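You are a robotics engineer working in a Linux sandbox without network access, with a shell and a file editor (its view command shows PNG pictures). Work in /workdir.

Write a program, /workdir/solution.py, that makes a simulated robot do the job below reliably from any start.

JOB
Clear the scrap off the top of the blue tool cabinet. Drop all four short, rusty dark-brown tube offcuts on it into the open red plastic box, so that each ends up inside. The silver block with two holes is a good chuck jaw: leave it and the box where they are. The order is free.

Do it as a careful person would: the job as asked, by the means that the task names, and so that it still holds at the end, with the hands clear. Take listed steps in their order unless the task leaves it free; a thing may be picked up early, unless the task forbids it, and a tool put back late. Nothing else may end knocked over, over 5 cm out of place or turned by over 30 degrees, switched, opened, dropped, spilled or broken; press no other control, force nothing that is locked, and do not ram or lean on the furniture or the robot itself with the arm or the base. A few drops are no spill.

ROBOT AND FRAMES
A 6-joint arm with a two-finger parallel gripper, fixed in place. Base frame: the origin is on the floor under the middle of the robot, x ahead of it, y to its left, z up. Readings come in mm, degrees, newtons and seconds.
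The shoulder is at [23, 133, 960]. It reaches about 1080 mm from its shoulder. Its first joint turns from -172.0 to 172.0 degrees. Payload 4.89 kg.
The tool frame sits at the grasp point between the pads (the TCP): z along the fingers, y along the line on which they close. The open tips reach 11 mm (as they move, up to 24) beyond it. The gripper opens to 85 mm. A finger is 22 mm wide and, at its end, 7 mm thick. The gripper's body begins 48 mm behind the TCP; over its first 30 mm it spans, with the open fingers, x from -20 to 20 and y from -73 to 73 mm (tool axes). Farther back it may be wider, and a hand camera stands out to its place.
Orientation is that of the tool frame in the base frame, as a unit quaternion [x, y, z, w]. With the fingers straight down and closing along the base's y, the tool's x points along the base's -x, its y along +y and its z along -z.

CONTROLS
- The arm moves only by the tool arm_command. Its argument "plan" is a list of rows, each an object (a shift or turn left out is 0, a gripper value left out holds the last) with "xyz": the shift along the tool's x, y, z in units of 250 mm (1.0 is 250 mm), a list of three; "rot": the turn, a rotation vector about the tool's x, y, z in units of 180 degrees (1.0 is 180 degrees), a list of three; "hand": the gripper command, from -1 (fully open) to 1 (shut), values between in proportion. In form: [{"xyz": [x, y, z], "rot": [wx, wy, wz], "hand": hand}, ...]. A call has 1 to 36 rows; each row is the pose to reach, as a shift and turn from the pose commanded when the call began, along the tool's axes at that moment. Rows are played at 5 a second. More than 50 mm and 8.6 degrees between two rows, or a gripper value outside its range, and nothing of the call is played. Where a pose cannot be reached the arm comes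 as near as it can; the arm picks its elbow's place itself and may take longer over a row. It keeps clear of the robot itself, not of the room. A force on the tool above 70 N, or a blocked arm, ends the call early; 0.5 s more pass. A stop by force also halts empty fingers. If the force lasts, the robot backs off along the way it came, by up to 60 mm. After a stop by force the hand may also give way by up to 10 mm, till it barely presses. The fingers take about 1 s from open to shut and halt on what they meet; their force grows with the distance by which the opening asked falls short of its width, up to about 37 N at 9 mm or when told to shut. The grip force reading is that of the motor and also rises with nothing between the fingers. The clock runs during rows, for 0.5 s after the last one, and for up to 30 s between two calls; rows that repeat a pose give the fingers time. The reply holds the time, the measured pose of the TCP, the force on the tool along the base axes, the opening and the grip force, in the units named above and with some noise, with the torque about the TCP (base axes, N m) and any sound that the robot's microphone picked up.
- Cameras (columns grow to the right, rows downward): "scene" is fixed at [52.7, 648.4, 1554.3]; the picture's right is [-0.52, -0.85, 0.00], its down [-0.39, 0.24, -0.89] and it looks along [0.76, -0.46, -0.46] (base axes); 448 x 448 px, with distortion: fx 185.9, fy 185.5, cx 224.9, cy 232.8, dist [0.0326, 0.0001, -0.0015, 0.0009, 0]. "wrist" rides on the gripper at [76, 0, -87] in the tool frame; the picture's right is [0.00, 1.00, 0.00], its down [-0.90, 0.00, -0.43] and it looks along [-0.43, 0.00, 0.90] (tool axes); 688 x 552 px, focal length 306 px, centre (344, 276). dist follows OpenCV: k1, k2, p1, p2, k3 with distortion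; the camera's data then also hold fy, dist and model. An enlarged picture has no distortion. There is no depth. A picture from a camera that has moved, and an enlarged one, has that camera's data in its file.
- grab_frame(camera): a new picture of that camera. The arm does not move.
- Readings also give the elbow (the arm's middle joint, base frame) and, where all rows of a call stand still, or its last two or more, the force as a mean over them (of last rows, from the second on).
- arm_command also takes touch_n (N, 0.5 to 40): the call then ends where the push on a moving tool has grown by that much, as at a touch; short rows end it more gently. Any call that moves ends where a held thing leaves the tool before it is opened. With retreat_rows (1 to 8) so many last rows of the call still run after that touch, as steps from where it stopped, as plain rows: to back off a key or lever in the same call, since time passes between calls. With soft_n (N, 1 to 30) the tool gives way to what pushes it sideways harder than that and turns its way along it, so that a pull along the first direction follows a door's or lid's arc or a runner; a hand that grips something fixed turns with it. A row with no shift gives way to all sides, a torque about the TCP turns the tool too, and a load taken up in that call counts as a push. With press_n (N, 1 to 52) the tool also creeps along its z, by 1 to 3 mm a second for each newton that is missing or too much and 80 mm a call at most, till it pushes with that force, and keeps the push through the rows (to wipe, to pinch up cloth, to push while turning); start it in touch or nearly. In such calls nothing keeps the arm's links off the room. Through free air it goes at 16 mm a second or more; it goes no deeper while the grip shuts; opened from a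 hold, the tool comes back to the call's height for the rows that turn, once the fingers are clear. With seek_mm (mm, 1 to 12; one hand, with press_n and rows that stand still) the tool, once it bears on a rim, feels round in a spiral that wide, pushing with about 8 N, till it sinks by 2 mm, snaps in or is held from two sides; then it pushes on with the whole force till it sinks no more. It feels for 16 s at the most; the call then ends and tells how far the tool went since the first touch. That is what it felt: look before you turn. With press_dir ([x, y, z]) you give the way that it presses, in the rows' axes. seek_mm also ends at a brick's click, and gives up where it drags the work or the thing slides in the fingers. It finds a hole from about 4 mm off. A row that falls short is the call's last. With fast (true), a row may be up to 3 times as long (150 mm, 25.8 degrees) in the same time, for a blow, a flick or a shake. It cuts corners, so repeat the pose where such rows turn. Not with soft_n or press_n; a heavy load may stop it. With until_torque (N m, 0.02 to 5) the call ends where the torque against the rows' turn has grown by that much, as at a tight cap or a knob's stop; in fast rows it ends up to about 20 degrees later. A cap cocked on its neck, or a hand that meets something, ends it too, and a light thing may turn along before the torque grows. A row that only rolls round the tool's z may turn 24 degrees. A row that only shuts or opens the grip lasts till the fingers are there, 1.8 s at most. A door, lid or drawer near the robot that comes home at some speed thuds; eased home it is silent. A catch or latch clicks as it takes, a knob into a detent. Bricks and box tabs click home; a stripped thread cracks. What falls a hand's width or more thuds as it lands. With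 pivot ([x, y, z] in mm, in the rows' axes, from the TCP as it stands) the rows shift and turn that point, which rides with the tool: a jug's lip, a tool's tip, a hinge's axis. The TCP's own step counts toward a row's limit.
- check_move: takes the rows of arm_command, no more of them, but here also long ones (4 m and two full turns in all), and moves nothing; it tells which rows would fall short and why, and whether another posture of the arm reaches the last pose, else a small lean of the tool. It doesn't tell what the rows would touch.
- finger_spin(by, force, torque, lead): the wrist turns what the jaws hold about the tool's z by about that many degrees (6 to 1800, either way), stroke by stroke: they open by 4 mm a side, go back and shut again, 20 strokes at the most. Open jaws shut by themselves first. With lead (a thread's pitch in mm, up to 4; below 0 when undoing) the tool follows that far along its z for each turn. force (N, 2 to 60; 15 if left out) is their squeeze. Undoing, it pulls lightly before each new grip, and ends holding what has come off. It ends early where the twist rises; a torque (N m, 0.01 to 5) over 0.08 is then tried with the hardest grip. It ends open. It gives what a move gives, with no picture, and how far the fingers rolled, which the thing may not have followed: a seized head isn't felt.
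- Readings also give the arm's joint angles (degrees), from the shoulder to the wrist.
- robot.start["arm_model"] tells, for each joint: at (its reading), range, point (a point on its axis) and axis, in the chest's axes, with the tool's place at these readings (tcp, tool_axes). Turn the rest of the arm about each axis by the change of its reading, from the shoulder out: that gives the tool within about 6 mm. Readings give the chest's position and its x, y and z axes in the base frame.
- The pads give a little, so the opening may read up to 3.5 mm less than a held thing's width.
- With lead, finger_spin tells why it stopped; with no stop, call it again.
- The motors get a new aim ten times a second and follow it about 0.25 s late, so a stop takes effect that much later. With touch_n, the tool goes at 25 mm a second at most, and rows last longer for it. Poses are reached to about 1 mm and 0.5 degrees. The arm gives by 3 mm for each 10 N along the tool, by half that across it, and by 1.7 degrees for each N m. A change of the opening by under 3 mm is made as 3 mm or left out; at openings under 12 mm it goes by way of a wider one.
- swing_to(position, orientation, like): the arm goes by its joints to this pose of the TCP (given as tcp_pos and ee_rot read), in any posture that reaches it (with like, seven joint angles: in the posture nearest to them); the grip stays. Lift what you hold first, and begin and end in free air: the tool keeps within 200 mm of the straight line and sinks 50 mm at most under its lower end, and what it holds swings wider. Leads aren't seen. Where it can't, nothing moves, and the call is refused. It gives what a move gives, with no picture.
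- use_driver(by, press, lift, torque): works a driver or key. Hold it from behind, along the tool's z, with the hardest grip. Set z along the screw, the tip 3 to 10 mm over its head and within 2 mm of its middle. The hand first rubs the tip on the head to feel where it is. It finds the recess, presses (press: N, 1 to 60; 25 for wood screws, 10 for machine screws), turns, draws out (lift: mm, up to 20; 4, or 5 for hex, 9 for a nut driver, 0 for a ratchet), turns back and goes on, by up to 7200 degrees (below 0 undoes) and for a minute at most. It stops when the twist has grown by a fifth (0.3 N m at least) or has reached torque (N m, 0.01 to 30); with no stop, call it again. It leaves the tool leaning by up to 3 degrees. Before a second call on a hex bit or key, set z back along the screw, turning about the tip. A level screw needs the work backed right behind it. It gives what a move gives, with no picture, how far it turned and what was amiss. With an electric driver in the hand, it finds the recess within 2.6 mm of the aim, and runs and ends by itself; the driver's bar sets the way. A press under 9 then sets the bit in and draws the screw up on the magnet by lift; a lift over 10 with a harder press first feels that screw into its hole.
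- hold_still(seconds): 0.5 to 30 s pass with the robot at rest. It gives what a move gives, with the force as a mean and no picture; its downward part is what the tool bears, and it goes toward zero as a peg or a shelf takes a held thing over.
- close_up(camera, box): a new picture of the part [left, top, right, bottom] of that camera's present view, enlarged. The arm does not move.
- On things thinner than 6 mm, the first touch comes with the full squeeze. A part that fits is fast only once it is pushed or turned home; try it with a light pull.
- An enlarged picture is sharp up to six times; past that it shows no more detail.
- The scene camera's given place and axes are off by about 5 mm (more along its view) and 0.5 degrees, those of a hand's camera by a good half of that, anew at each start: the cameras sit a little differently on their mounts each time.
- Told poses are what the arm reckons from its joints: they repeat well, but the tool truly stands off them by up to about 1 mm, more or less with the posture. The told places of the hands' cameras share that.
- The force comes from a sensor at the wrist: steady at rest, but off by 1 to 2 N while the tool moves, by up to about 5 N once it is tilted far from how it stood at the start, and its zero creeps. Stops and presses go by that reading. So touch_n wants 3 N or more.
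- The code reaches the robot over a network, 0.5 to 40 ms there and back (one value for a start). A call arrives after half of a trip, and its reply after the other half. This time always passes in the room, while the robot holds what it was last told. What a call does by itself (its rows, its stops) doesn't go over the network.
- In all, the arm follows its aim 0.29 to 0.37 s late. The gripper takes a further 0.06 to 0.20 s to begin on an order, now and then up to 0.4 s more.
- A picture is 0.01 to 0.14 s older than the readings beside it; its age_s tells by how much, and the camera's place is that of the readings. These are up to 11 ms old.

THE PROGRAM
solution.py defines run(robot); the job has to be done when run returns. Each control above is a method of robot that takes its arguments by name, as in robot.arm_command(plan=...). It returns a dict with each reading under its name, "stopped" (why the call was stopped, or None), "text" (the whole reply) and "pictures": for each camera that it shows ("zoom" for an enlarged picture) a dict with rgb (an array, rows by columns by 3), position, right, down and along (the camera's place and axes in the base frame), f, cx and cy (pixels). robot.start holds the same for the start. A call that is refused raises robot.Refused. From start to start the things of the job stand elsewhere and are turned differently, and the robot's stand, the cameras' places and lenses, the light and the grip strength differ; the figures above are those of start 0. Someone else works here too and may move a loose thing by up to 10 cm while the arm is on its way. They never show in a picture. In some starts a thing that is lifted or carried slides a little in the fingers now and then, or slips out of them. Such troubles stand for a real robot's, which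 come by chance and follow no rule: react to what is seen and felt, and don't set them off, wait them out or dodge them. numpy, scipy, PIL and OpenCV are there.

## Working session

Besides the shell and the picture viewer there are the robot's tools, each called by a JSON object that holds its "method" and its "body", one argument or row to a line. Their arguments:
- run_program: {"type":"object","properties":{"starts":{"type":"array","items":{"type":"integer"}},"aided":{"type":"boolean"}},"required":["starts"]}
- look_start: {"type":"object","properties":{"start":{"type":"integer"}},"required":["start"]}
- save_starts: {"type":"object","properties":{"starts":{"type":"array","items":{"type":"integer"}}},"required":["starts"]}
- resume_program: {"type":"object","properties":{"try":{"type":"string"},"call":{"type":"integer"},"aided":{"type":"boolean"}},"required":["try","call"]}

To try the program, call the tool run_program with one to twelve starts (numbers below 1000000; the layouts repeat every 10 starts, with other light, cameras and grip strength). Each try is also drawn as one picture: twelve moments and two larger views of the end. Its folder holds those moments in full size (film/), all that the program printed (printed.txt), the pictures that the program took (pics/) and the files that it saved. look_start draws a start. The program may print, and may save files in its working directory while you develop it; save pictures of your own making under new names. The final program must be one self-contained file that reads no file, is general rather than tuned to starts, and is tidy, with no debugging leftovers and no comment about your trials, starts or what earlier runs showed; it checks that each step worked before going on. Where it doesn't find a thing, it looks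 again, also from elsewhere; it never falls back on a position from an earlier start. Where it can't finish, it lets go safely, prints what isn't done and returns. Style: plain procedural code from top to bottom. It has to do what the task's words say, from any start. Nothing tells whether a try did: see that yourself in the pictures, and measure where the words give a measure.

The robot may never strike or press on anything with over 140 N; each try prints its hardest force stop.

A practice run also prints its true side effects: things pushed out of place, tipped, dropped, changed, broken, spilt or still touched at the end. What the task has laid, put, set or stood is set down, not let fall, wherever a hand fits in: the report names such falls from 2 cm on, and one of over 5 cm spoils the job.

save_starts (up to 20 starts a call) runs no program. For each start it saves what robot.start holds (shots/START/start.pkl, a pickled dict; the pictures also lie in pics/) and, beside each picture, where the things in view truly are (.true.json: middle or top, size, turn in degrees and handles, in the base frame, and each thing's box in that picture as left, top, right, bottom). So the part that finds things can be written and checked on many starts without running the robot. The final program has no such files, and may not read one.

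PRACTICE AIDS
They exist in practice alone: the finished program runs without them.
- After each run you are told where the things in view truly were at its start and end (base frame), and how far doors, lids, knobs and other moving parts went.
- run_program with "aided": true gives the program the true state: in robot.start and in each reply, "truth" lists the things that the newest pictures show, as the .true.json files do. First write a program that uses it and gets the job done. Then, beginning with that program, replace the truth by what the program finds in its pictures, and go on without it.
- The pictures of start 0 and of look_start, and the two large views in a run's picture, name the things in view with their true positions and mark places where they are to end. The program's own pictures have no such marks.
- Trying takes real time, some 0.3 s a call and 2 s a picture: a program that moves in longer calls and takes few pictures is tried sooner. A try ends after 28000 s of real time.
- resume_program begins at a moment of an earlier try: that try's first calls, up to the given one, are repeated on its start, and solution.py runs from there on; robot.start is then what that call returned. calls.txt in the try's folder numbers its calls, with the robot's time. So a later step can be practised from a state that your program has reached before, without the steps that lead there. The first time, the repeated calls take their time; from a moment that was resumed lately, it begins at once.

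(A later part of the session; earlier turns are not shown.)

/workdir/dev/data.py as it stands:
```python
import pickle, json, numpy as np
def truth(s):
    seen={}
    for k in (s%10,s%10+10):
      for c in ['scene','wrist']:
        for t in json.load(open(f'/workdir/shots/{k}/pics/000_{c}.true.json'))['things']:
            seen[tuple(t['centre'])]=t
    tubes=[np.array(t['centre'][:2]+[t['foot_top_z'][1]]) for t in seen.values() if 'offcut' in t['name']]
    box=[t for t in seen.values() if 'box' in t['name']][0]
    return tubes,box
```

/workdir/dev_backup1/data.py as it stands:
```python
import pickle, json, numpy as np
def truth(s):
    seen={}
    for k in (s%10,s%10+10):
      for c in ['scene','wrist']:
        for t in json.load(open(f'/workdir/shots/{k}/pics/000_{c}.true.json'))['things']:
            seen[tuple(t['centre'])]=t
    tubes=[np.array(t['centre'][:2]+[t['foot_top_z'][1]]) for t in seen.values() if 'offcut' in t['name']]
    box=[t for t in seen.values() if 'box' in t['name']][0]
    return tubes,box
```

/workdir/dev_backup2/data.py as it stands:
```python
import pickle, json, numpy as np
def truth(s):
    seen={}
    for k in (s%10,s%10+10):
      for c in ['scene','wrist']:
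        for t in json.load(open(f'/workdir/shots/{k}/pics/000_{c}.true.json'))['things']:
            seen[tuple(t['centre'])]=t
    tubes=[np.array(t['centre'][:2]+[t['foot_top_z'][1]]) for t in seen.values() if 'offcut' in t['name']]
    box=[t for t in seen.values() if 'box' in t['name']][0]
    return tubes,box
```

```bash
cd /workdir/dev; ls /workdir/runs | tail -24; cat z_debug.py; cat replay.py; d=$(ls -d /workdir/runs/023*56*); tail -60 $d/log.txt | cut -c1-230
```

```text
021_start108
021_start109
022_start1018
022_start1119
022_start1229
022_start1339
022_start210
022_start311
022_start412
022_start513
022_start614
022_start715
022_start816
022_start917
023_start18
023_start29
023_start50
023_start51
023_start52
023_start53
023_start54
023_start55
023_start56
023_start57


import pickle as _pickle, time as _time, traceback as _tb
np.set_printoptions(precision=1, suppress=True, linewidth=220)
_run = run
_f = open("log.txt", "w")
def _p(*a): print(*a, file=_f, flush=True)
_log, _snaps = [], []
class _Proxy:
    def __init__(self, robot):
        self._r = robot; self.start = robot.start; self.Refused = robot.Refused
    def __getattr__(self, name):
        def call(**kw):
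            r = getattr(self._r, name)(**kw)
            _log.append((name, kw, r))
            if name == "arm_command":
                if r["stopped"] and not ("touch_n" in kw and "as much as was asked" in r["stopped"] and (r["grasp_force"] > 8 or r["tcp_pos"][2] < 1000)): print(f"#{len(_log)} {r['tcp_pos']} w={r['grip_width']}", r["stopped"][17:45])
                _p(f"  #{len(_log)} t={r['time']} rows={len(kw['plan'])} {'touch' if 'touch_n' in kw else ''} tcp={r['tcp_pos']} w={r['grip_width']} g={r['grasp_force']} f={r['force']}", r["stopped"] or "", r.get("sound", ""))
            else:
                _p(f"  #{len(_log)} {name}")
            return r
        return call
def _fmt(t): return f"{'S' if stands(t) else 'L'}{t['centre']}L{t['length']:.0f}" + ("" if stands(t) else f"@{heading(t['axis']):.0f}")
def _wrap(name, show):
    f = globals()[name]
    def g(*a, **k):
        t = _time.process_time(); r = f(*a, **k)
        if name == "recheck" and not r: print(f"#{len(_log)} recheck False", a[2])
        _p(name, f"({_time.process_time()-t:.1f}s)", show(r, *a)); return r
    globals()[name] = g
def _stock(r, job, *a):
    _snaps.append((len(_log), {k: _strip(v) for k, v in job.items() if k not in ("robot", "reading")}))
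    return f"top {' '.join(map(_fmt, job['on_top']))} | in {' '.join(map(_fmt, job['in_box']))} | cab {block_values(job['cabinet'])[[0,1,3,4]]} box {block_values(job['box'])} jaw {job['jaw'] and job['jaw']['centre']}"
def _strip(v):
    if isinstance(v, list): return [_strip(x) for x in v]
    if isinstance(v, dict): return {k: _strip(x) for k, x in v.items() if k not in ("rings", "view", "views")}
    return v
_wrap("first_survey", lambda r, job: f"mount {job['mount']} cab {job['cabinet'] and block_values(job['cabinet'])}")
_wrap("take_stock", _stock)
_wrap("choose_pick", lambda p, job: p and f"{_fmt(p['tube'])} score {p['score']:.1f} open {p['opening']} z {p['way'][0][1][:,2].round(2).tolist()} yaw {heading(p['way'][0][1][:,1])-90:.0f} {p['way'][0][0]} {p['way'][2][0]}")
_wrap("search_pick", lambda p, *a: (print("search", p and round(2 * p["score"], 1)), p and p["score"])[1])
_wrap("recheck", lambda r, job, p, *a: f"{r} {_fmt(p['tube'])}")
_wrap("put_back", lambda r, *a: print("PUT BACK"))
_wrap("plan_push", lambda r, *a: (print("push", r and (r[1][0], r[3][0])), r and (r[1][0], r[3][0]))[1])
_wrap("plan_drop", lambda r, *a: r and f"{len(r[0])} {r[1][0]} z {r[1][1][:,2].round(2).tolist()}")
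def run(robot):
    try:
        _run(_Proxy(robot))
    finally:
        _pickle.dump((robot.start, _log, _snaps), open("log.pkl", "wb"))
"""helpers: rebuild views from a run's log.pkl"""
exec(open('/workdir/dev/final.py').read())
import pickle, glob, time
np.set_printoptions(precision=1,suppress=True,linewidth=200)
class Fake:
    def grab_frame(self,camera): return self.r
def load(d):
    start,log,snaps=pickle.load(open(f'/workdir/runs/{d}/log.pkl','rb'))
    return start,log,snaps
def views_of(d,mount=None,upto=None,only=None):
    start,log,snaps=load(d)
    job={'robot':Fake(),'mount':np.zeros(6) if mount is None else mount,'reading':start,'arm':arm_geometry(start),'jaw':None,'lifted':0,'on_top':[],'in_box':[]}
    views=[]
    for k,(name,kw,r) in enumerate(log,1):
        if name=='grab_frame':
            if only and k not in only: continue
            job['robot'].r=r; v=look(job); v['call']=k; v['reading']=job['reading']; views.append(v)
            if upto and len(views)>=upto: break
        elif 'tcp_pos' in r: job['reading']=r
    return job,views,snaps
def save(name,ims,cols=3):
    ims=[np.clip(i,0,255).astype(np.uint8) for i in ims]
    while len(ims)%cols: ims.append(np.zeros_like(ims[0]))
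    cv2.imwrite('/workdir/pics/'+name+'.png',np.vstack([np.hstack(ims[k:k+cols]) for k in range(0,len(ims),cols)])[:,:,::-1])
  #272 grab_frame
take_stock (3.8s) top L[634.  -15.9 976. ]L73@167 | in L[ 767.9 -304.6  980. ]L55@79 L[ 785.5 -149.3  980. ]L50@-2 | cab [ 709.7 -149.6  218.4  328.6] box [ 752.2 -239.7    0.3  147.3  198.3 1132.2] jaw [728.4  41. ]
  #273 t=768.3 rows=26  tcp=[768.5, 93.5, 1305.8] w=85.2 g=0.1 f=[-0.8, 0.0, -0.4]  
  #274 grab_frame
take_stock (5.2s) top L[634.1 -15.8 976. ]L73@167 | in L[ 768.2 -306.   980. ]L53@89 L[ 785.5 -149.3  980. ]L50@-2 | cab [ 709.7 -149.6  218.4  328.6] box [ 752.2 -239.7    0.3  147.3  198.3 1132.2] jaw [728.6  41.3]
  #275 t=777.5 rows=14  tcp=[659.5, -257.2, 1306.0] w=85.2 g=0.0 f=[-0.8, 0.3, 0.0]  
  #276 grab_frame
take_stock (6.2s) top L[634.1 -15.8 976. ]L73@167 | in L[ 768.  -304.6  980. ]L56@79 L[ 785.5 -149.1  980. ]L50@178 | cab [ 709.7 -149.6  218.4  328.6] box [ 752.2 -239.7    0.3  147.3  198.3 1132.2] jaw [728.6  41.3]
search_pick (20.2s) 3.107791622331858
choose_pick (20.8s) L[634.1 -15.8 976. ]L73@167 score 3.1 open 44.0 z [0.78, -0.36, -0.51] yaw -22 [588.6  -1.3 987. ] [ 809.9  244.6 1220.2]
  #277 t=808.3 rows=15  tcp=[811.3, 245.2, 1218.6] w=44.0 g=0.1 f=[-0.7, 0.2, -0.2]  
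  #278 grab_frame
recheck (0.4s) True L[634.1 -15.8 976. ]L73@167
  #279 t=825.2 rows=11 touch tcp=[566.3, 8.6, 1024.8] w=44.0 g=0.0 f=[-0.4, 1.1, -0.3]  
  #280 grab_frame
recheck (0.3s) True L[635.8 -17.2 976. ]L73@166
  #281 t=827.8 rows=5 touch tcp=[582.3, 1.8, 1000.7] w=44.0 g=0.2 f=[-1.7, 0.2, 0.5] stopped in row 3: the force on the tool changed by as much as was asked; the commanded pose now lies on the row's line, as far along as the tool 
  #282 t=832.3 rows=19  tcp=[814.2, 240.4, 1222.4] w=44.0 g=0.0 f=[-1.1, 0.2, -0.7]  
  #283 t=835.6 rows=10  tcp=[661.2, -45.0, 1302.3] w=85.2 g=0.0 f=[-0.8, 0.6, 0.0]  
  #284 grab_frame
  #285 t=838.5 rows=8  tcp=[721.3, -96.5, 1305.0] w=85.2 g=0.1 f=[-0.2, 0.2, 0.2]  
  #286 grab_frame
take_stock (2.2s) top L[634.1 -15.6 976. ]L73@167 L[772.6 -13.8 976. ]L88@18 | in L[ 784.9 -152.2  980. ]L49@-173 L[ 768.6 -303.6  980. ]L55@79 | cab [ 709.7 -149.6  218.4  328.6] box [ 752.2 -239.7    0.3  147.3  198.3 1132.2] ja
search_pick (23.8s) 3.256141349832655
choose_pick (24.9s) L[634.1 -15.6 976. ]L73@167 score 3.3 open 44.0 z [0.78, -0.37, -0.5] yaw -23 [588.5  -1.1 986.9] [ 693.9   43.5 1220.1]
  #287 t=869.1 rows=14  tcp=[693.7, 43.0, 1220.8] w=44.4 g=0.0 f=[-1.4, 0.7, -0.1]  
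  #288 grab_frame
recheck (0.5s) True L[634.1 -15.6 976. ]L73@167
  #289 t=879.8 rows=7 touch tcp=[572.4, 5.9, 1024.6] w=44.4 g=0.1 f=[-0.3, 0.7, -0.1]  
  #290 grab_frame
recheck (0.3s) True L[634.1 -15.6 976. ]L73@167
  #291 t=882.5 rows=5 touch tcp=[582.5, 1.1, 997.7] w=44.4 g=0.0 f=[-3.0, 0.3, 1.3] stopped in row 3: the force on the tool changed by as much as was asked; the commanded pose now lies on the row's line, as far along as the tool g
  #292 t=885.8 rows=13  tcp=[693.6, 44.6, 1220.8] w=44.4 g=0.0 f=[-1.2, 1.3, -0.2]  
  #293 t=889.4 rows=12  tcp=[660.2, -44.0, 1304.5] w=85.2 g=0.1 f=[-0.4, 0.2, 0.3]  
  #294 grab_frame
  #295 t=892.4 rows=8  tcp=[720.8, -97.3, 1304.7] w=85.2 g=0.1 f=[-0.8, 0.2, -0.2]  
  #296 grab_frame
take_stock (1.7s) top L[634.1 -15.7 976. ]L73@167 L[773.4 -15.1 976. ]L88@20 | in L[ 785.2 -152.3  980. ]L49@-173 L[ 768.1 -303.3  980. ]L56@80 | cab [ 709.7 -149.6  218.4  328.6] box [ 752.2 -239.7    0.3  147.3  198.3 1132.2] ja
search_pick (21.9s) 2.8988578146139545
choose_pick (22.9s) L[634.1 -15.7 976. ]L73@167 score 2.9 open 44.0 z [0.73, -0.37, -0.58] yaw -23 [590.1  -1.1 988.3] [ 344.5  247.5 1221.5]
  #297 t=920.3 rows=14  tcp=[371.0, 223.7, 1229.7] w=44.0 g=0.0 f=[-0.6, 0.6, -0.7]  
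  #298 t=924.0 rows=12  tcp=[660.2, -43.2, 1304.8] w=85.2 g=0.1 f=[-0.6, 0.0, -0.2]  
  #299 grab_frame
  #300 t=926.9 rows=8  tcp=[721.3, -97.7, 1304.1] w=85.2 g=0.0 f=[-0.5, -0.1, -0.3]  
  #301 grab_frame
take_stock (1.8s) top L[634.4 -15.9 976. ]L73@167 L[773.3 -14.9 976. ]L88@19 | in L[ 785.3 -152.2  980. ]L50@-173 L[ 768.3 -303.2  980. ]L56@80 | cab [ 709.7 -149.6  218.4  328.6] box [ 752.2 -239.7    0.3  147.3  198.3 1132.2] ja
search_pick (21.2s) 3.1936210184695053
choose_pick (22.6s) L[634.4 -15.9 976. ]L73@167 score 3.2 open 44.0 z [0.77, -0.38, -0.52] yaw -23 [589.2  -0.9 987.3] [ 374.7  136.1 1220.5]
  #302 t=954.5 rows=12  tcp=[374.4, 137.0, 1222.4] w=44.4 g=0.1 f=[-0.6, 0.3, 0.1]  
  #303 grab_frame
recheck (0.4s) True L[630.8 -14.9 976. ]L73@164
  #304 t=967.6 rows=9 touch tcp=[560.3, 15.3, 1024.0] w=44.4 g=0.1 f=[-0.8, 1.0, 0.4]  
  #305 grab_frame
recheck (0.3s) False L[630.8 -14.9 976. ]L73@164
  #306 t=971.4 rows=14  tcp=[377.6, 148.2, 1219.6] w=44.4 g=0.0 f=[0.0, 0.4, -0.5]  
  #307 t=974.6 rows=10  tcp=[660.8, -42.3, 1304.9] w=85.2 g=0.1 f=[-0.6, 0.0, 0.1]  
  #308 grab_frame
  #309 t=977.4 rows=8  tcp=[721.1, -97.5, 1304.6] w=85.2 g=0.1 f=[-0.3, 0.1, -0.2]  
  #310 grab_frame
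take_stock (1.9s) top L[634.1 -15.8 976. ]L73@167 L[773.1 -15.  976. ]L87@19 | in L[ 785.1 -152.5  980. ]L50@-173 L[ 768.2 -302.9  980. ]L55@81 | cab [ 709.7 -149.6  218.4  328.6] box [ 752.2 -239.7    0.3  147.3  198.3 1132.2] ja
```

```bash
cd /workdir/dev; d=$(ls -d /workdir/runs/023*56*); grep -E "^(choose_pick|plan_push|DROP|put_back)|False|stopped" $d/log.txt | cut -c1-150; ls $d $d/film | head -40; cat t10.py
```

```text
choose_pick (0.7s) S[526.5 -16.6 997.7]L73 score 13.0 open 58 z [0.0, 0.0, -1.0] yaw -2 [ 526.5  -16.6 1004.4] [ 616.4  -16.4 1237.6]
DROP 13 [606.0, -17.0, 1221.0]
choose_pick (0.9s) S[795.4 148.4 987.6]L53 score 13.0 open 58 z [0.0, 0.0, -1.0] yaw 11 [795.4 148.4 992. ] [ 733.8   50.8 1225.2]
DROP 27 [760.0, 92.0, 1153.0]
choose_pick (1.0s) S[ 546.3 -104.9  989.3]L57 score 12.1 open 58 z [0.14, -0.01, -0.99] yaw -2 [ 546.3 -104.9  992. ] [ 580.  -104.8 1225.2]
DROP 43 [571.0, -105.0, 1187.0]
choose_pick (1.8s) L[ 523.  -306.3  976. ]L60@60 score 10.7 open 54 z [0.0, 0.0, -1.0] yaw -120 [ 523.  -306.3  994.5] [ 523.  -306.3 1227.7]
recheck (0.4s) False L[ 522.2 -306.4  976. ]L60@61
choose_pick (2.3s) S[ 697.     2.9 1006.7]L91 score 9.4 open 58 z [0.05, -0.27, -0.96] yaw -80 [ 697.     2.9 1022.4] [ 697.     2.9 1255.6]
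DROP 70 [697.0, 4.0, 1156.0]
choose_pick (2.5s) L[603.4  56.6 976. ]L68@89 score 9.6 open 54 z [0.0, 0.0, -1.0] yaw 89 [604.   83.4 987.3] [ 692.9   46.  1220.5]
  #84 t=216.3 rows=4 touch tcp=[603.3, 86.5, 1009.4] w=54.0 g=0.1 f=[-1.0, 0.4, 1.1] stopped in row 2: the force on the tool changed by as much as was
choose_pick (2.6s) L[ 522.9 -306.   976. ]L60@60 score 9.1 open 54 z [0.0, 0.0, -1.0] yaw 60 [ 522.9 -306.   994.5] [ 522.9 -306.  1227.7]
DROP 99 [523.0, -312.0, 1179.0]
choose_pick (2.9s) L[ 540.  -297.5  976. ]L61@83 score 9.8 open 54 z [0.27, -0.03, -0.96] yaw -97 [ 535.3 -296.9  992.6] [ 468.9 -288.9 1225.8]
recheck (0.4s) False L[ 541.1 -297.6  976. ]L61@84
choose_pick (6.9s) L[603.4  57.1 976. ]L65@88 score 8.1 open 54 z [0.0, 0.0, -1.0] yaw -92 [604.5  82.6 987.3] [ 692.8   46.1 1220.5]
  #124 t=334.2 rows=4 touch tcp=[606.2, 94.5, 1008.0] w=54.5 g=0.1 f=[-0.9, 0.2, 1.4] stopped in row 2: the force on the tool changed by as much as wa
choose_pick (7.9s) L[ 540.5 -297.3  976. ]L61@85 score 8.0 open 54 z [0.27, -0.02, -0.96] yaw 85 [ 535.8 -296.9  992.6] [ 469.2 -291.5 1225.8]
recheck (0.6s) False L[ 540.8 -299.5  976. ]L61@85
choose_pick (1.4s) L[624.7  29.3 976. ]L74@139 score 9.5 open 54 z [0.21, -0.18, -0.96] yaw -41 [633.1  21.9 989.4] [ 691.1   22.  1222.6]
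DROP 148 [658.0, 21.0, 1119.0]
choose_pick (1.6s) L[618.3 122.1 976. ]L51@-0 score 11.9 open 54 z [0.0, 0.0, -1.0] yaw -0 [618.3 122.1 987.3] [ 691.6   42.7 1220.5]
  #162 t=442.6 rows=4 touch tcp=[617.0, 120.6, 979.8] w=54.5 g=0.1 f=[-0.4, -0.5, 0.6] stopped in row 4: the force on the tool changed by as much as w
DROP 165 [654.0, 78.0, 1127.0]
choose_pick (1.6s) L[612.2   4.  976. ]L74@169 score 9.7 open 54 z [0.0, 0.0, -1.0] yaw -11 [583.    9.8 987.3] [ 583.     9.8 1220.5]
  #180 t=481.7 rows=11  tcp=[580.6, 9.6, 1095.1] w=0.0 g=32.4 f=[-0.5, 0.0, -0.4] stopped in row 6: the held thing left the tool; the commanded pose i
choose_pick (3.5s) L[685.4  77.5 976. ]L50@173 score 9.4 open 54 z [0.14, -0.02, -0.99] yaw -7 [665.8  79.8 988.6] [ 687.7   46.1 1221.8]
  #191 t=511.1 rows=4 touch tcp=[663.6, 79.7, 981.1] w=54.0 g=0.3 f=[-0.1, 0.4, 1.1] stopped in row 4: the force on the tool changed by as much as was
  #197 t=529.6 rows=8 touch tcp=[764.9, -148.7, 991.2] w=29.6 g=42.1 f=[-0.1, 0.3, -0.9] stopped in row 7: the force on the tool changed by as much as
choose_pick (2.7s) L[ 539.5 -297.7  976. ]L63@84 score 6.2 open 85 z [0.14, -0.02, -0.99] yaw -6 [ 538.5 -297.6  983.4] [ 577.9 -297.5 1216.6]
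  #214 t=577.1 rows=7 touch tcp=[765.8, -305.4, 990.7] w=58.0 g=39.5 f=[-0.3, 0.0, 0.5] stopped in row 6: the force on the tool changed by as much as 
choose_pick (2.1s) L[627.8  -4.8 976. ]L73@170 score 4.9 open 54 z [0.5, -0.21, -0.84] yaw -10 [589.    4.6 992.4] [ 589.     4.6 1225.6]
  #225 t=605.4 rows=4 touch tcp=[586.1, 5.9, 986.8] w=54.5 g=0.0 f=[-0.3, -0.5, 0.9] stopped in row 4: the force on the tool changed by as much as was
  #228 t=610.0 rows=12  tcp=[585.7, 6.1, 1083.3] w=0.0 g=31.3 f=[-0.5, 0.2, -0.9] stopped in row 5: the held thing left the tool; the commanded pose i
choose_pick (1.2s) L[634.  -15.7 976. ]L73@167 score 3.2 open 85.0 z [-0.09, -0.4, -0.91] yaw -103 [636.1  -7.2 982.2] [ 688.8   -7.1 1215.4]
recheck (0.4s) False L[634.9 -15.1 976. ]L73@175
choose_pick (1.0s) L[634.2 -15.9 976. ]L73@167 score 2.0 open 85.0 z [-0.09, -0.4, -0.91] yaw -103 [636.2  -7.4 982.2] [ 688.8   -7.3 1215.4]
recheck (0.4s) False L[635.2 -14.2 976. ]L73@171
choose_pick (24.3s) L[634.2 -16.  976. ]L73@167 score 3.2 open 44.0 z [0.78, -0.37, -0.5] yaw -23 [588.5  -1.2 986.9] [ 356.6  265.2 1220.1]
choose_pick (1.5s) L[773.1 -14.1 976. ]L88@19 score 2.1 open 43 z [0.13, -0.39, -0.91] yaw 19 [805.2   6.  995.6] [ 805.2   40.1 1228.7]
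recheck (0.5s) False L[773.3 -14.5 976. ]L88@18
choose_pick (20.8s) L[634.1 -15.8 976. ]L73@167 score 3.1 open 44.0 z [0.78, -0.36, -0.51] yaw -22 [588.6  -1.3 987. ] [ 809.9  244.6 1220.2]
  #281 t=827.8 rows=5 touch tcp=[582.3, 1.8, 1000.7] w=44.0 g=0.2 f=[-1.7, 0.2, 0.5] stopped in row 3: the force on the tool changed by as much as was
choose_pick (24.9s) L[634.1 -15.6 976. ]L73@167 score 3.3 open 44.0 z [0.78, -0.37, -0.5] yaw -23 [588.5  -1.1 986.9] [ 693.9   43.5 1220.1]
  #291 t=882.5 rows=5 touch tcp=[582.5, 1.1, 997.7] w=44.4 g=0.0 f=[-3.0, 0.3, 1.3] stopped in row 3: the force on the tool changed by as much as was 
choose_pick (22.9s) L[634.1 -15.7 976. ]L73@167 score 2.9 open 44.0 z [0.73, -0.37, -0.58] yaw -23 [590.1  -1.1 988.3] [ 344.5  247.5 1221.5]
choose_pick (22.6s) L[634.4 -15.9 976. ]L73@167 score 3.2 open 44.0 z [0.77, -0.38, -0.52] yaw -23 [589.2  -0.9 987.3] [ 374.7  136.1 1220.5]
recheck (0.3s) False L[630.8 -14.9 976. ]L73@164
/workdir/runs/023_start56:
calls.txt
film
film.png
log.pkl
log.txt
pics
printed.txt
solution.py

/workdir/runs/023_start56/film:
00_0s.png
01_40s.png
02_67s.png
03_105s.png
04_155s.png
05_214s.png
06_300s.png
07_382s.png
08_536s.png
09_748s.png
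10_869s.png
11_977s.png
exec(open('replay.py').read())
from data import truth
J=pickle.load(open('jobs.pkl','rb'))
def truejob(s):
    job=dict(J[s]); tubes,box=truth(s)
    job['on_top']=[make_tube([t[0],t[1],(t[2]+960)/2],UP,t[2]-960) for t in tubes]; job['in_box']=[]
    return job
if __name__=='__main__':
  for s,k in ((3,2),(9,0)):
    job=truejob(s); tube=job['on_top'][k]; res=[]
    hands={o:hand_points(o) for o in (46,40)}
    for yaw,tilt,roll,depth,o in itertools.product(range(-180,180,10),range(-56,57,8),(-12,-8,-4,0,4,8,12),(19,8),(46,)):
        axes=turn('z',yaw)@turn('x',roll)@turn('y',-tilt)@FINGERS_DOWN
        pose=(tube_top(tube)-UP*depth,axes)
        st=posture(job['arm'],pose)
        if not within_reach(st): continue
        a=(room_distance(job,st['balls'],[])-st['radii']).min()
        if a<0: continue
        g=room_distance(job,pose[0]+hands[o]@axes.T,[]).min()
        res.append((min(g,a-5),g,a,yaw,tilt,roll,depth,o,st['spare'],st['roll']))
    res.sort(reverse=True)
    print(s)
    for r0 in (0,4,8,12):
        for r in [r for r in res if abs(r[5])==r0][:4]: print('  ',np.array(r))
```

```bash
cd /workdir/dev; cat b2_lying.py; sed -n 1,140p b_see.py
```

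```text
# ---------------------------------------------------------------- lying offcuts

def rust_patch(job, view, standing):
    """Masks of what is brighter and browner than the mat, and of where a lying offcut would show."""
    colours = against_mat(job, view)
    if colours is None:
        nothing = np.zeros_like(view["free"])
        return {"view": view, "rust": nothing, "lit": nothing, "open": nothing}
    r, g, b = colours
    height, width = g.shape
    points = on_level(view, pixels_of(np.ones((height, width))[::2, ::2]) * 2 + 0.5, job["cabinet"]["top"] + 20)
    shown = np.uint8(in_sight(job, view, points) & (footprint_distance(job["cabinet"], points) < 12))
    shown = cv2.resize(shown.reshape(g[::2, ::2].shape), (width, height), interpolation=cv2.INTER_NEAREST) > 0
    for tube in standing:
        shown &= ~silhouette(view, tube_points(tube))
    rust = shown & (r - b + 0.3 * g > 0.15) & (r - b > 0) & (r - b < 0.6) & (g > -0.2)
    if job["jaw"]:
        rust &= ~(grow(silhouette(view, block_corners(job["jaw"], job["cabinet"]["top"])), 2) & (g - b < 0.025))
    rust = cv2.morphologyEx(cv2.medianBlur(np.uint8(rust), 3), cv2.MORPH_OPEN, np.ones((5, 5)))
    return {"view": view, "rust": rust > 0, "lit": (rust > 0) & (g > 0.35) & (g - b > 0.02), "open": ~grow(~shown, 3)}


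def best_strip(view, patch, level):
    """The offcut, lying at this level, that best covers a patch; None if the patch is too small for one."""
    points = on_level(view, pixels_of(patch), level)
    profile = np.concatenate([np.full(9, -1), [0], np.ones(27), [0], np.full(9, -1)])
    options = []
    for yaw in range(0, 180, 5):
        across = points @ turn("z", yaw)[:, 1]
        fits = np.convolve(np.bincount(np.round(across - across.min()).astype(int)), profile)
        options.append((fits.max(), yaw, across.min() + fits.argmax() - len(profile) // 2))
    _, yaw, middle = max(options)
    along, across, _ = (points @ turn("z", yaw)).T
    strip = np.abs(across - middle) < TUBE_RADIUS
    first, last = np.quantile(along[strip], [0.01, 0.99])
    if not TUBE_LENGTHS[0] < last - first < 2 * TUBE_LENGTHS[1] or across[strip].std() < 4.5:
        return None
    centre = turn("z", yaw) @ [(first + last) / 2, middle, level]
    return make_tube(centre, turn("z", yaw)[:, 0], min(last - first, TUBE_LENGTHS[1]))


def shares_of(tube, sightings, mask):
    """For each view that shows the offcut's place, the share of its back that lies in a mask."""
    spine = tube["centre"] + np.outer(np.linspace(-0.4, 0.4, 9) * tube["length"], tube["axis"])
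    back = np.vstack([spine + 8 * UP + side * np.cross(UP, tube["axis"]) for side in (-8, 0, 8)])
    shares = []
    for sighting in sightings:
        pixels = project(sighting["view"], back)
        shown = sample(sighting["open"], pixels)
        if shown.mean() > 0.4:
            shares.append(sample(sighting[mask], pixels)[shown].mean())
    return np.array(shares)


def surface_errors(tube, view, pixels):
    """How many mm each line of sight passes outside the bright part of a lying offcut."""
    directions, offset, axis = rays(view, pixels), view["position"] - tube["centre"], tube["axis"]
    flat, side = directions - np.outer(directions @ axis, axis), offset - (offset @ axis) * axis
    speed = (flat ** 2).sum(1) + 1e-9
    nearest = -(flat @ side) / speed
    miss = np.linalg.norm(side + nearest[:, None] * flat, axis=1)
    entry = nearest - np.sqrt((TUBE_RADIUS ** 2 - np.minimum(miss, LIT_RADIUS) ** 2) / speed)
    return np.maximum(miss - LIT_RADIUS, np.abs(offset @ axis + entry * (directions @ axis)) - tube["length"] / 2)


def fit_lying(seed, sightings, level=None):
    """Fit an offcut to its outlines. Given a level, it lies flat there unless they show it propped up."""
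    outlines = []
    for sighting in sightings:
        pixels = pixels_of(sighting["rust"] & grow(~sighting["rust"], 1) & sighting["open"])
        outlines.append((sighting["view"], thin_out(pixels[np.abs(surface_errors(seed, sighting["view"], pixels)) < 9])))

    def build(x, y, z, yaw, pitch, length):
        return make_tube([x, y, z], (turn("z", yaw) @ turn("y", pitch))[:, 0], length)

    def errors(values):
        tube = build(*values)
        return np.concatenate([surface_errors(tube, view, pixels) for view, pixels in outlines])

    values = np.array([*seed["centre"], heading(seed["axis"]), -np.degrees(np.arcsin(seed["axis"][2])), seed["length"]])
    if level is not None:
        values = robust_fit(errors, values, [8, 8, 6, 8, 5, 10])
        if values[2] < level + 16 and abs(values[4]) < 11:
            values[[2, 4]] = level, 0
    return build(*robust_fit(errors, values, [8, 8, 0, 8, 0, 10]))


def find_lying(job, views, standing):
    """The offcuts that lie on the mat, on other things or in the box."""
    sightings, tubes = [rust_patch(job, view, standing) for view in views], []
    level = job["cabinet"]["top"] + TUBE_RADIUS
    for sighting in sightings[::-1] * 2:
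        view = sighting["view"]
        for patch in patches(sighting["rust"], 150):
            strip = best_strip(view, patch & sighting["rust"], level) if (patch & sighting["rust"]).any() else None
            if strip is None:
                continue
            sight = strip["centre"] - view["position"]
            seeds = [dict(strip, centre=strip["centre"] + sight * rise / sight[2]) for rise in range(0, 57, 4)]
            seed = max(seeds, key=lambda tube: shares_of(tube, sightings, "rust").sum() - tube["centre"][2] / 300)
            tube = fit_lying(seed, sightings, level + BOX_FLOOR * (footprint_distance(job["box"], seed["centre"]) < 0))
            rust, lit = shares_of(tube, sightings, "rust"), shares_of(tube, sightings, "lit")
            if ((rust > 0.7) & (lit > 0.5)).any() and rust.mean() > 0.4 and TUBE_LENGTHS[0] < tube["length"] < TUBE_LENGTHS[1]:
                tubes.append(dict(tube, doubtful=(rust > 0.6).sum() < 2))
                for other in sightings:
                    covered = grow(silhouette(other["view"], tube_points(tube)), 1)
                    other.update(rust=other["rust"] & ~covered, open=other["open"] & ~grow(covered, 2))
    return tubes


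# ---------------------------------------------------------------- pictures

def project(view, points):
    local = (np.asarray(points, float) - view["position"]) @ view["axes"]
    return view["centre"] + view["f"] * local[..., :2] / np.maximum(local[..., 2:], 1.0)


def rays(view, pixels):
    flat = (np.asarray(pixels, float) - view["centre"]) / view["f"]
    directions = flat @ view["axes"][:, :2].T + view["axes"][:, 2]
    return directions / np.linalg.norm(directions, axis=-1, keepdims=True)


def on_level(view, pixels, z):
    directions = rays(view, pixels)
    return view["position"] + directions * (z - view["position"][2]) / np.minimum(directions[..., 2:], -0.05)


def sample(image, pixels, order=0):
    return map_coordinates(image, [pixels[..., 1], pixels[..., 0]], order=order)


def pixels_of(mask):
    return np.argwhere(mask)[:, ::-1]


def grow(mask, pixels):
    kernel = cv2.getStructuringElement(cv2.MORPH_ELLIPSE, (2 * pixels + 1, 2 * pixels + 1))
    return cv2.dilate(mask.astype(np.uint8), kernel) > 0


def patches(mask, least_area):
    """The connected parts of a mask, largest first."""
    _, labels, stats, _ = cv2.connectedComponentsWithStats(mask.astype(np.uint8), connectivity=4)
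    areas = stats[1:, cv2.CC_STAT_AREA]
    return [labels == k + 1 for k in np.argsort(-areas) if areas[k] >= least_area]


def silhouette(view, points):
    mask = np.zeros(view["rgb"].shape[:2], np.uint8)
    corners = np.clip(project(view, points) * 8, -8e4, 8e4).round().astype(np.int32)
    return cv2.fillConvexPoly(mask, cv2.convexHull(corners), 1, shift=3) > 0


def remount(view, mount):
    """The view with the camera's small mounting error (shift, turn) taken into account."""
    position, axes = view["told"]
    return dict(view, position=position + axes @ mount[:3],
                axes=axes @ Rotation.from_rotvec(mount[3:], degrees=True).as_matrix())


def look(job, held=None):
    """A picture from the hand camera, with masks of what the hand leaves free and of its colours."""
    picture = job["robot"].grab_frame(camera="wrist")["pictures"]["wrist"]
    axes = np.column_stack([picture["right"], picture["down"], picture["along"]])
    view = remount({"rgb": cv2.GaussianBlur(picture["rgb"].astype(np.float32), (0, 0), 0.7), "f": picture["f"],
                    "centre": np.array([picture["cx"], picture["cy"]]) - 0.5,
                    "told": (np.array(picture["position"], float), axes)}, job["mount"])
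    position, tool = present_pose(job)
    hand = np.zeros(view["rgb"].shape[:2], bool)
    for x0, x1, y0, y1, z0, z1 in finger_cuboids(job["reading"]["grip_width"]):
        hand |= silhouette(view, position + np.array(list(itertools.product((x0, x1), (y0, y1), (z0, z1)))) @ tool.T)
    if held:
        hand |= grow(silhouette(view, position + tube_points(dict(held, length=held["length"] + 30)) @ tool.T), 15)
    free = np.pad(~grow(hand, 9)[2:-2, 2:-2], 2)
    r, g, b = cv2.split(view["rgb"])
    red = (r > 1.5 * np.maximum(g, b)) & (r > 45) & (g < 1.25 * b + 12)
    blue = (b > 1.45 * r + 6) & (b > 1.12 * g + 2)
    dark = (view["rgb"].max(2) < 115) & ~red & ~blue
    return dict(view, free=free, red=red & free, blue=blue & free, dark=dark & free)


def in_sight(job, view, points):
    """Which points lie in the free part of the picture and are not hidden by a wall of the box."""
    box = job["box"]
    shares = np.clip((box["top"] - points[:, 2]) / (view["position"][2] - points[:, 2]), 0, 1)
    steps = points + (np.linspace(0, 1, 8)[:, None] * shares)[..., None] * (view["position"] - points)
    inside = footprint_distance(box, steps) < 0
    return (inside == inside[0]).all(0) & sample(view["free"], project(view, points))


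# ---------------------------------------------------------------- the cabinet, the box and the jaw

def thin_out(points, count=250):
    return points[::len(points) // count + 1]


def box_outline(view):
    """Pixels on the outline of the red box."""
    found = patches(view["red"], 2500)
    if not found:
        return np.zeros((0, 2))
    redness = view["rgb"][..., 0] - view["rgb"][..., 1:].mean(2)
    window = np.ones((7, 7))
    red = grow(found[0], 2) & (redness > (cv2.dilate(redness, window) + cv2.erode(redness, window).clip(None, 0)) / 2)
    hull = cv2.fillConvexPoly(np.zeros(red.shape, np.uint8), cv2.convexHull(pixels_of(red)), 1) > 0
    return thin_out(pixels_of(red & grow(~hull, 1) & ~grow(~view["free"], 4)))


def outline_errors(box, bottom, view, pixels):
    """How many pixels each outline pixel lies outside the box's silhouette."""
    corners = block_corners(box, bottom) - view["position"]
    edges = np.array([(k + level, (k + 1) % 4 + level) for k in range(4) for level in (0, 4)]
                     + [(k, k + 4) for k in range(4)])
    normals = np.cross(corners[edges[:, 0]], corners[edges[:, 1]])
    normals = np.vstack([normals, -normals])
    normals /= np.linalg.norm(normals, axis=1, keepdims=True)
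    sides = normals[(normals @ corners.T).max(1) < 1e-3]
    if not len(sides):
        return np.full(len(pixels), 50.0)
    return view["f"] * (rays(view, pixels) @ sides.T).max(1) + 0.3


def robust_fit(errors, values, spread):
    """The values that make the errors small, outliers aside; spread says how far each may be off."""
    def residuals(change, tolerance):
        misses = errors(values + change * spread)
        return np.concatenate([0.3 * tolerance * np.sign(misses) * np.sqrt(np.log1p((misses / tolerance) ** 2)), change])

    change = np.zeros(len(values))
    for tolerance in (20.0, 4.0, 1.0):
        change = least_squares(residuals, change, args=(tolerance,), max_nfev=40).x
    return values + change * spread


def fit_block(seed, errors, spread):
    return make_block(*robust_fit(lambda values: errors(make_block(*values)), block_values(seed), spread))


def fit_box(job, seed, views, resize):
    outlines = [(view, box_outline(view)) for view in views]

    def errors(box):
        return np.concatenate([outline_errors(box, job["cabinet"]["top"], view, pixels) for view, pixels in outlines])

    return fit_block(seed, errors, [50, 50, 20, 30, 30, 1.5] if resize else [30, 30, 10, 0, 0, 0])


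def meets_box(job, view, pixels, margin):
    """Which lines of sight meet the box, taken as solid and larger by the margin."""
```

```bash
cd /workdir/dev; sed -n 140,401p b_see.py
```

```text
    """Which lines of sight meet the box, taken as solid and larger by the margin."""
    box, axes = job["box"], turn("z", job["box"]["yaw"])
    eye = (view["position"] - [*box["centre"], 0]) @ axes
    bounds = np.array([[*-box["half"], job["cabinet"]["top"]], [*box["half"], box["top"]]]) + [[-margin], [margin]]
    crossings = (bounds - eye)[:, None] / (rays(view, pixels) @ axes + 1e-9)
    return crossings.min(0).max(1).clip(0) < crossings.max(0).min(1)


def box_agrees(job, view):
    """Whether the box is still where it was: red where it should show, and no red around it."""
    pixels = pixels_of(view["free"][::4, ::4]) * 4
    red = sample((patches(view["red"], 1000) or [view["red"]])[0], pixels)
    reddish = sample(view["rgb"][..., 0] > 1.1 * view["rgb"][..., 1], pixels)
    core = meets_box(job, view, pixels, -12)
    stray = red & ~meets_box(job, view, pixels, 8)
    return stray.sum() < 30 + 0.012 * red.sum() and (core & ~reddish).sum() < 200 + 0.1 * core.sum()


def guess_box(view):
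    """The box's footprint from one view: the places that look red at rim height and at mat height."""
    found = patches(view["red"], 2500)
    if not found:
        return None
    red, top = pixels_of(found[0]), NOMINAL_TOP + NOMINAL_BOX_HEIGHT
    hulls = [cv2.convexHull(np.float32(on_level(view, red, z)[:, :2])) for z in (top, NOMINAL_TOP)]
    area, common = cv2.intersectConvexConvex(*hulls)
    return block_around(common.reshape(-1, 2), top) if area > 200 ** 2 else None


def mat_mask(view):
    grey = view["dark"] & (np.ptp(view["rgb"], axis=2) < 0.3 * view["rgb"].max(2) + 4)
    found = patches(cv2.morphologyEx(np.uint8(grey), cv2.MORPH_OPEN, np.ones((5, 5))), 6000)
    return found[0] if found else np.zeros_like(grey)


def mat_border(view):
    """Pixels where the mat meets the inner side of the cabinet's blue lip."""
    mat = mat_mask(view)
    pixels = pixels_of(grow(mat, 2) & view["dark"] & grow(view["blue"], 1))
    if not len(pixels):
        return pixels
    outward = pixels - pixels_of(mat).mean(0)
    step = 3 * outward / np.linalg.norm(outward, axis=1, keepdims=True).clip(1)
    return thin_out(pixels[sample(view["blue"], pixels + step) & ~sample(view["blue"], pixels - step)])


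def mat_height(cabinet, views):
    """The level at which the mottling of the black mat coincides in the views."""
    grains = []
    for view in views:
        light = np.log(view["rgb"].mean(2) + 10)
        grain = cv2.GaussianBlur(light, (0, 0), 1.2) - cv2.GaussianBlur(light, (0, 0), 5)
        grains.append(grain * ~grow(~mat_mask(view) | (np.abs(grain) > 0.12), 8))
    grid = block_grid(cabinet, 0.0, 4, 0)
    best, best_match = cabinet["top"], 0.3
    for level in cabinet["top"] + np.arange(-60.0, 61.0):
        values = [sample(grain, project(view, grid + level * UP), 1) for view, grain in zip(views, grains)]
        sums = sum(np.array([a @ b, (a * a) @ (b != 0), (b * b) @ (a != 0)]) for a, b in itertools.combinations(values, 2))
        match = sums[0] / np.sqrt(sums[1] * sums[2] + 0.01)
        if match > best_match:
            best, best_match = level, match
    return best


def fit_cabinet(box, views, top):
    """The mat's rectangle; a side that the box hides is taken to be at the box."""
    points, scales = [], []
    for view in views:
        border = mat_border(view)
        points += list(on_level(view, border, top))
        scales += [view["f"] / (view["position"][2] - top)] * len(border)
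    if len(points) < 80:
        return None
    points, scales = np.array(points), np.array(scales)
    seed = block_around(np.vstack([points, block_corners(box, top)]), top)
    return fit_block(seed, lambda cabinet: footprint_distance(cabinet, points) * scales, [50, 50, 20, 30, 30, 0])


def widen_cabinet(cabinet, view):
    """Move out a side of the mat that the box hid at first, if this view shows it."""
    local = in_block_frame(cabinet, on_level(view, mat_border(view), cabinet["top"]))
    for k, sign in itertools.product((0, 1), (1, -1)):
        beyond = sign * local[np.abs(local[:, 1 - k]) < cabinet["half"][1 - k] - 15, k] - cabinet["half"][k]
        beyond = beyond[np.abs(beyond - 60) < 90]
        if len(beyond) > 40 and np.quantile(beyond, 0.1) > max(20, np.quantile(beyond, 0.9) - 10):
            growth = np.median(beyond) / 2 * np.eye(2)[k]
            return dict(cabinet, centre=from_block_frame(cabinet, sign * growth, 0)[:2], half=cabinet["half"] + growth)
    return cabinet


def against_mat(job, view):
    """The logarithm of each pixel's red, green and blue relative to the mat, or None if that is not in view."""
    spots = block_grid(job["cabinet"], job["cabinet"]["top"], 10, 5)
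    spots = spots[(footprint_distance(job["box"], spots) > 5) & in_sight(job, view, spots)]
    if len(spots) < 40:
        return None
    channels = cv2.split(cv2.GaussianBlur(np.log(view["rgb"] + 8), (0, 0), 0.8))
    return [channel - np.median(sample(channel, project(view, spots))) for channel in channels]


def find_jaw(job, view):
    """The silver block as a bright, cool, oblong patch on the mat, or None."""
    colours, top = against_mat(job, view), job["cabinet"]["top"] + NOMINAL_JAW_HEIGHT
    if colours is None:
        return None
    r, g, b = colours
    bright = np.uint8((g > 0.65) & (np.abs(r - b) < 0.25) & view["free"])
    for patch in patches(cv2.morphologyEx(bright, cv2.MORPH_OPEN, np.ones((5, 5))), 150):
        around = grow(patch, 5) & ~grow(patch, 2)
        if view["free"][around].all() and view["dark"][around].mean() > 0.5 and np.median((g - b)[patch]) < 0.018:
            points = on_level(view, pixels_of(patch), top)
            jaw = block_around(points, top)
            on_mat = footprint_distance(job["cabinet"], jaw["centre"]) < 0 < footprint_distance(job["box"], jaw["centre"])
            same_size = not job["jaw"] or np.abs(np.sort(jaw["half"]) - np.sort(job["jaw"]["half"])).max() < 5
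            if on_mat and same_size and 10 < jaw["half"].min() < 25 and 30 < jaw["half"].max() < 55:
                return jaw
    return None


# ---------------------------------------------------------------- standing offcuts

def fit_ring(view, light, centre, radius):
    """Refine a level ring along spokes. Returns where its centre is, judged by its size, or None."""
    spokes = circle(UP, 36)
    basis = np.column_stack([spokes[:, :2], np.ones(36)])
    for reach in (3.5, 2.5):
        offsets = np.arange(-reach - 4, reach + 4.01, 0.25)
        pixels = project(view, centre + spokes[:, None] * (radius + offsets)[None, :, None])
        profile, seen = sample(light, pixels, 1), sample(view["free"], pixels).all(1)
        inner, middle, outer = profile[:, :-32], profile[:, 16:-16], profile[:, 32:]
        crest = (2 * middle - inner - outer).argmax(1)
        has_crest = seen & (np.minimum(middle - inner, middle - outer)[np.arange(36), crest] > 0.1)
        if has_crest.sum() < 6 or seen.sum() < 22:
            return None
        slope = (profile[:, 12:-20] - profile[:, 8:-24]).clip(0)
        bore = (slope > 0.6 * slope.max(1, keepdims=True)).argmax(1)
        found = offsets[16:-16][0] + 0.25 * np.where(has_crest, crest, bore + np.median((crest - bore)[has_crest]))
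        weight = np.where(has_crest, 1.0, 0.5) * seen
        fit = least_squares(lambda p: weight * (basis @ p - found), np.zeros(3), loss="cauchy", f_scale=0.4)
        centre, radius = centre + [*fit.x[:2], 0], radius + fit.x[2]
    rise = (middle - inner)[seen, middle.shape[1] // 2]
    if np.quantile(rise, 0.25) < 0.28 or np.mean(np.abs(basis @ fit.x - found)[seen] < 1.0) < 0.65:
        return None
    return {"view": view, "pixel": project(view, centre), "trust": 0.25 + 0.75 * has_crest.mean() ** 3,
            "point": view["position"] + (centre - view["position"]) * RING_RADIUS / radius}


def find_rings(job, view):
    """The bright sawn faces on top of standing offcuts."""
    cabinet, eye = job["cabinet"], view["position"]
    level = cabinet["top"] + 70
    corners = block_corners(cabinet, 0)
    xs, ys = [np.arange(corners[:, k].min() - 60, corners[:, k].max() + 60) for k in (0, 1)]
    grid = np.stack(np.broadcast_arrays(xs[:, None], ys[None, :], level), -1)
    pixels = project(view, grid).astype(np.float32)
    light = np.log(view["rgb"][..., :2].mean(2) + 15)
    plan = np.pad(cv2.remap(light, pixels[..., 0], pixels[..., 1], cv2.INTER_LINEAR), 40, mode="edge")

    def shifted(offset):
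        row, column = np.round(40 + offset[:2]).astype(int)
        return plan[row:row + len(xs), column:column + len(ys)]

    smallest, largest = [RING_RADIUS * (eye[2] - level) / max(eye[2] - cabinet["top"] - h, 60) for h in TUBE_LENGTHS]
    radii = np.arange(smallest + 0.4, min(largest, 25) + 0.5, 1.0)
    scores = np.array([np.mean([np.tanh(4 * (shifted(r * s) - shifted((r - 4.5) * s)))
                                + np.tanh(4 * (shifted(r * s) - shifted((r + 4.5) * s)).clip(0))
                                for s in circle(UP, 20)], 0) for r in radii])
    score = scores.max(0) * sample(view["free"], pixels)
    rings = []
    for _ in range(25):
        row, column = np.unravel_index(score.argmax(), score.shape)
        if score[row, column] < 0.7:
            break
        score[max(row - 12, 0):row + 13, max(column - 12, 0):column + 13] = 0
        ring = fit_ring(view, light, grid[row, column], radii[scores[:, row, column].argmax()])
        if (ring and TUBE_LENGTHS[0] < ring["point"][2] - cabinet["top"] < TUBE_LENGTHS[1] + 10
                and footprint_distance(cabinet, ring["point"]) < 5
                and in_sight(job, view, ring["point"] + RING_RADIUS * circle(UP, 8)).mean() > 0.4):
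            rings.append(ring)
    return rings


def ring_errors(ring, point, mount):
    """How far a point is off a ring's line of sight, and off its distance, in expected errors."""
    view = remount(ring["view"], mount)
    direction = rays(view, ring["pixel"])
    offset = point - view["position"]
    distance = np.linalg.norm(ring["point"] - ring["view"]["position"])
    sideways = (offset - (offset @ direction) * direction) / (0.3 + distance / 1000)
    return ring["trust"] * np.array([*sideways, (offset @ direction - distance) / (0.012 * distance)])


def locate(rings, mount):
    return least_squares(lambda point: np.concatenate([ring_errors(ring, point, mount) for ring in rings]),
                         rings[-1]["point"], loss="soft_l1").x


def ring_miss(ring, point):
    """How badly a point fits a ring, whose direction is known better than its distance; up to 1 it fits."""
    eye = ring["view"]["position"]
    sight = ring["point"] - eye
    along = (point - eye) @ sight / (sight @ sight)
    return np.hypot(np.linalg.norm(point - eye - along * sight) / 13, (along - 1) / 0.13)


def group_rings(rings):
    """Gather the rings of several views that belong to one offcut."""
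    groups = []
    for ring in sorted(rings, key=lambda ring: -ring["trust"]):
        misses = [min(ring_miss(ring, group[0]["point"]), ring_miss(group[0], ring["point"])) for group in groups]
        if misses and min(misses) < 1:
            groups[int(np.argmin(misses))].append(ring)
        else:
            groups.append([ring])
    return groups


def sight_pads(job, view):
    """The light flanks of the two open finger pads: the view, their middles and where these appear in it."""
    position, tool = present_pose(job)
    opening = job["reading"]["grip_width"]
    light = np.log(view["rgb"].min(2) + 15)

    def flank(across, along):
        local = [(11, side * (opening / 2 + 0.3 + y), fingertip(opening) - z) for side in (1, -1) for y in across for z in along]
        return position + np.array(local) @ tool.T

    lengthwise = np.linspace(9, 36, 8)
    steps = [(flank([2.2], lengthwise), flank([0.6], lengthwise)), (flank([6.0], lengthwise), flank([7.6], lengthwise)),
             (flank([3, 4, 5], [36.5]), flank([3, 4, 5], [38.5]))]
    shift = np.zeros(3)
    for reach, count in ((12, 25), (1, 9)):
        shifts = shift + np.array(list(itertools.product(np.linspace(-reach, reach, count), repeat=3)))
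        moved = (shifts @ view["axes"].T)[:, None]
        contrast = sum(np.tanh(sample(light, project(view, on - moved), 1) - sample(light, project(view, off - moved), 1)).mean(1)
                       for on, off in steps)
        shift = shifts[contrast.argmax()]
    middles = flank([4], [10, 36])
    return view, middles, project(view, middles - view["axes"] @ shift)


def calibrate(pads, rings):
    """The camera's mounting error that best explains the pads and the sightings of each ring."""
    pad_view, pad_points, pad_pixels = pads
    groups = [group for group in group_rings(rings) if len(group) > 1]

    def residuals(values):
        mount, points = values[:6], values[6:].reshape(-1, 3)
        return np.concatenate([mount / [3, 3, 4, 0.3, 0.3, 0.3],
                               (project(remount(pad_view, mount), pad_points) - pad_pixels).ravel() / 1.5]
                              + [ring_errors(ring, point, mount) for group, point in zip(groups, points) for ring in group])

    seed = np.concatenate([np.zeros(6)] + [group[0]["point"] for group in groups])
    return least_squares(residuals, seed, loss="soft_l1", f_scale=1.5).x[:6]


def standing_tube(job, rings):
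    top = locate(rings, job["mount"])
    length = top[2] - job["cabinet"]["top"]
    return dict(make_tube(top - UP * length / 2, UP, length), rings=rings)
```

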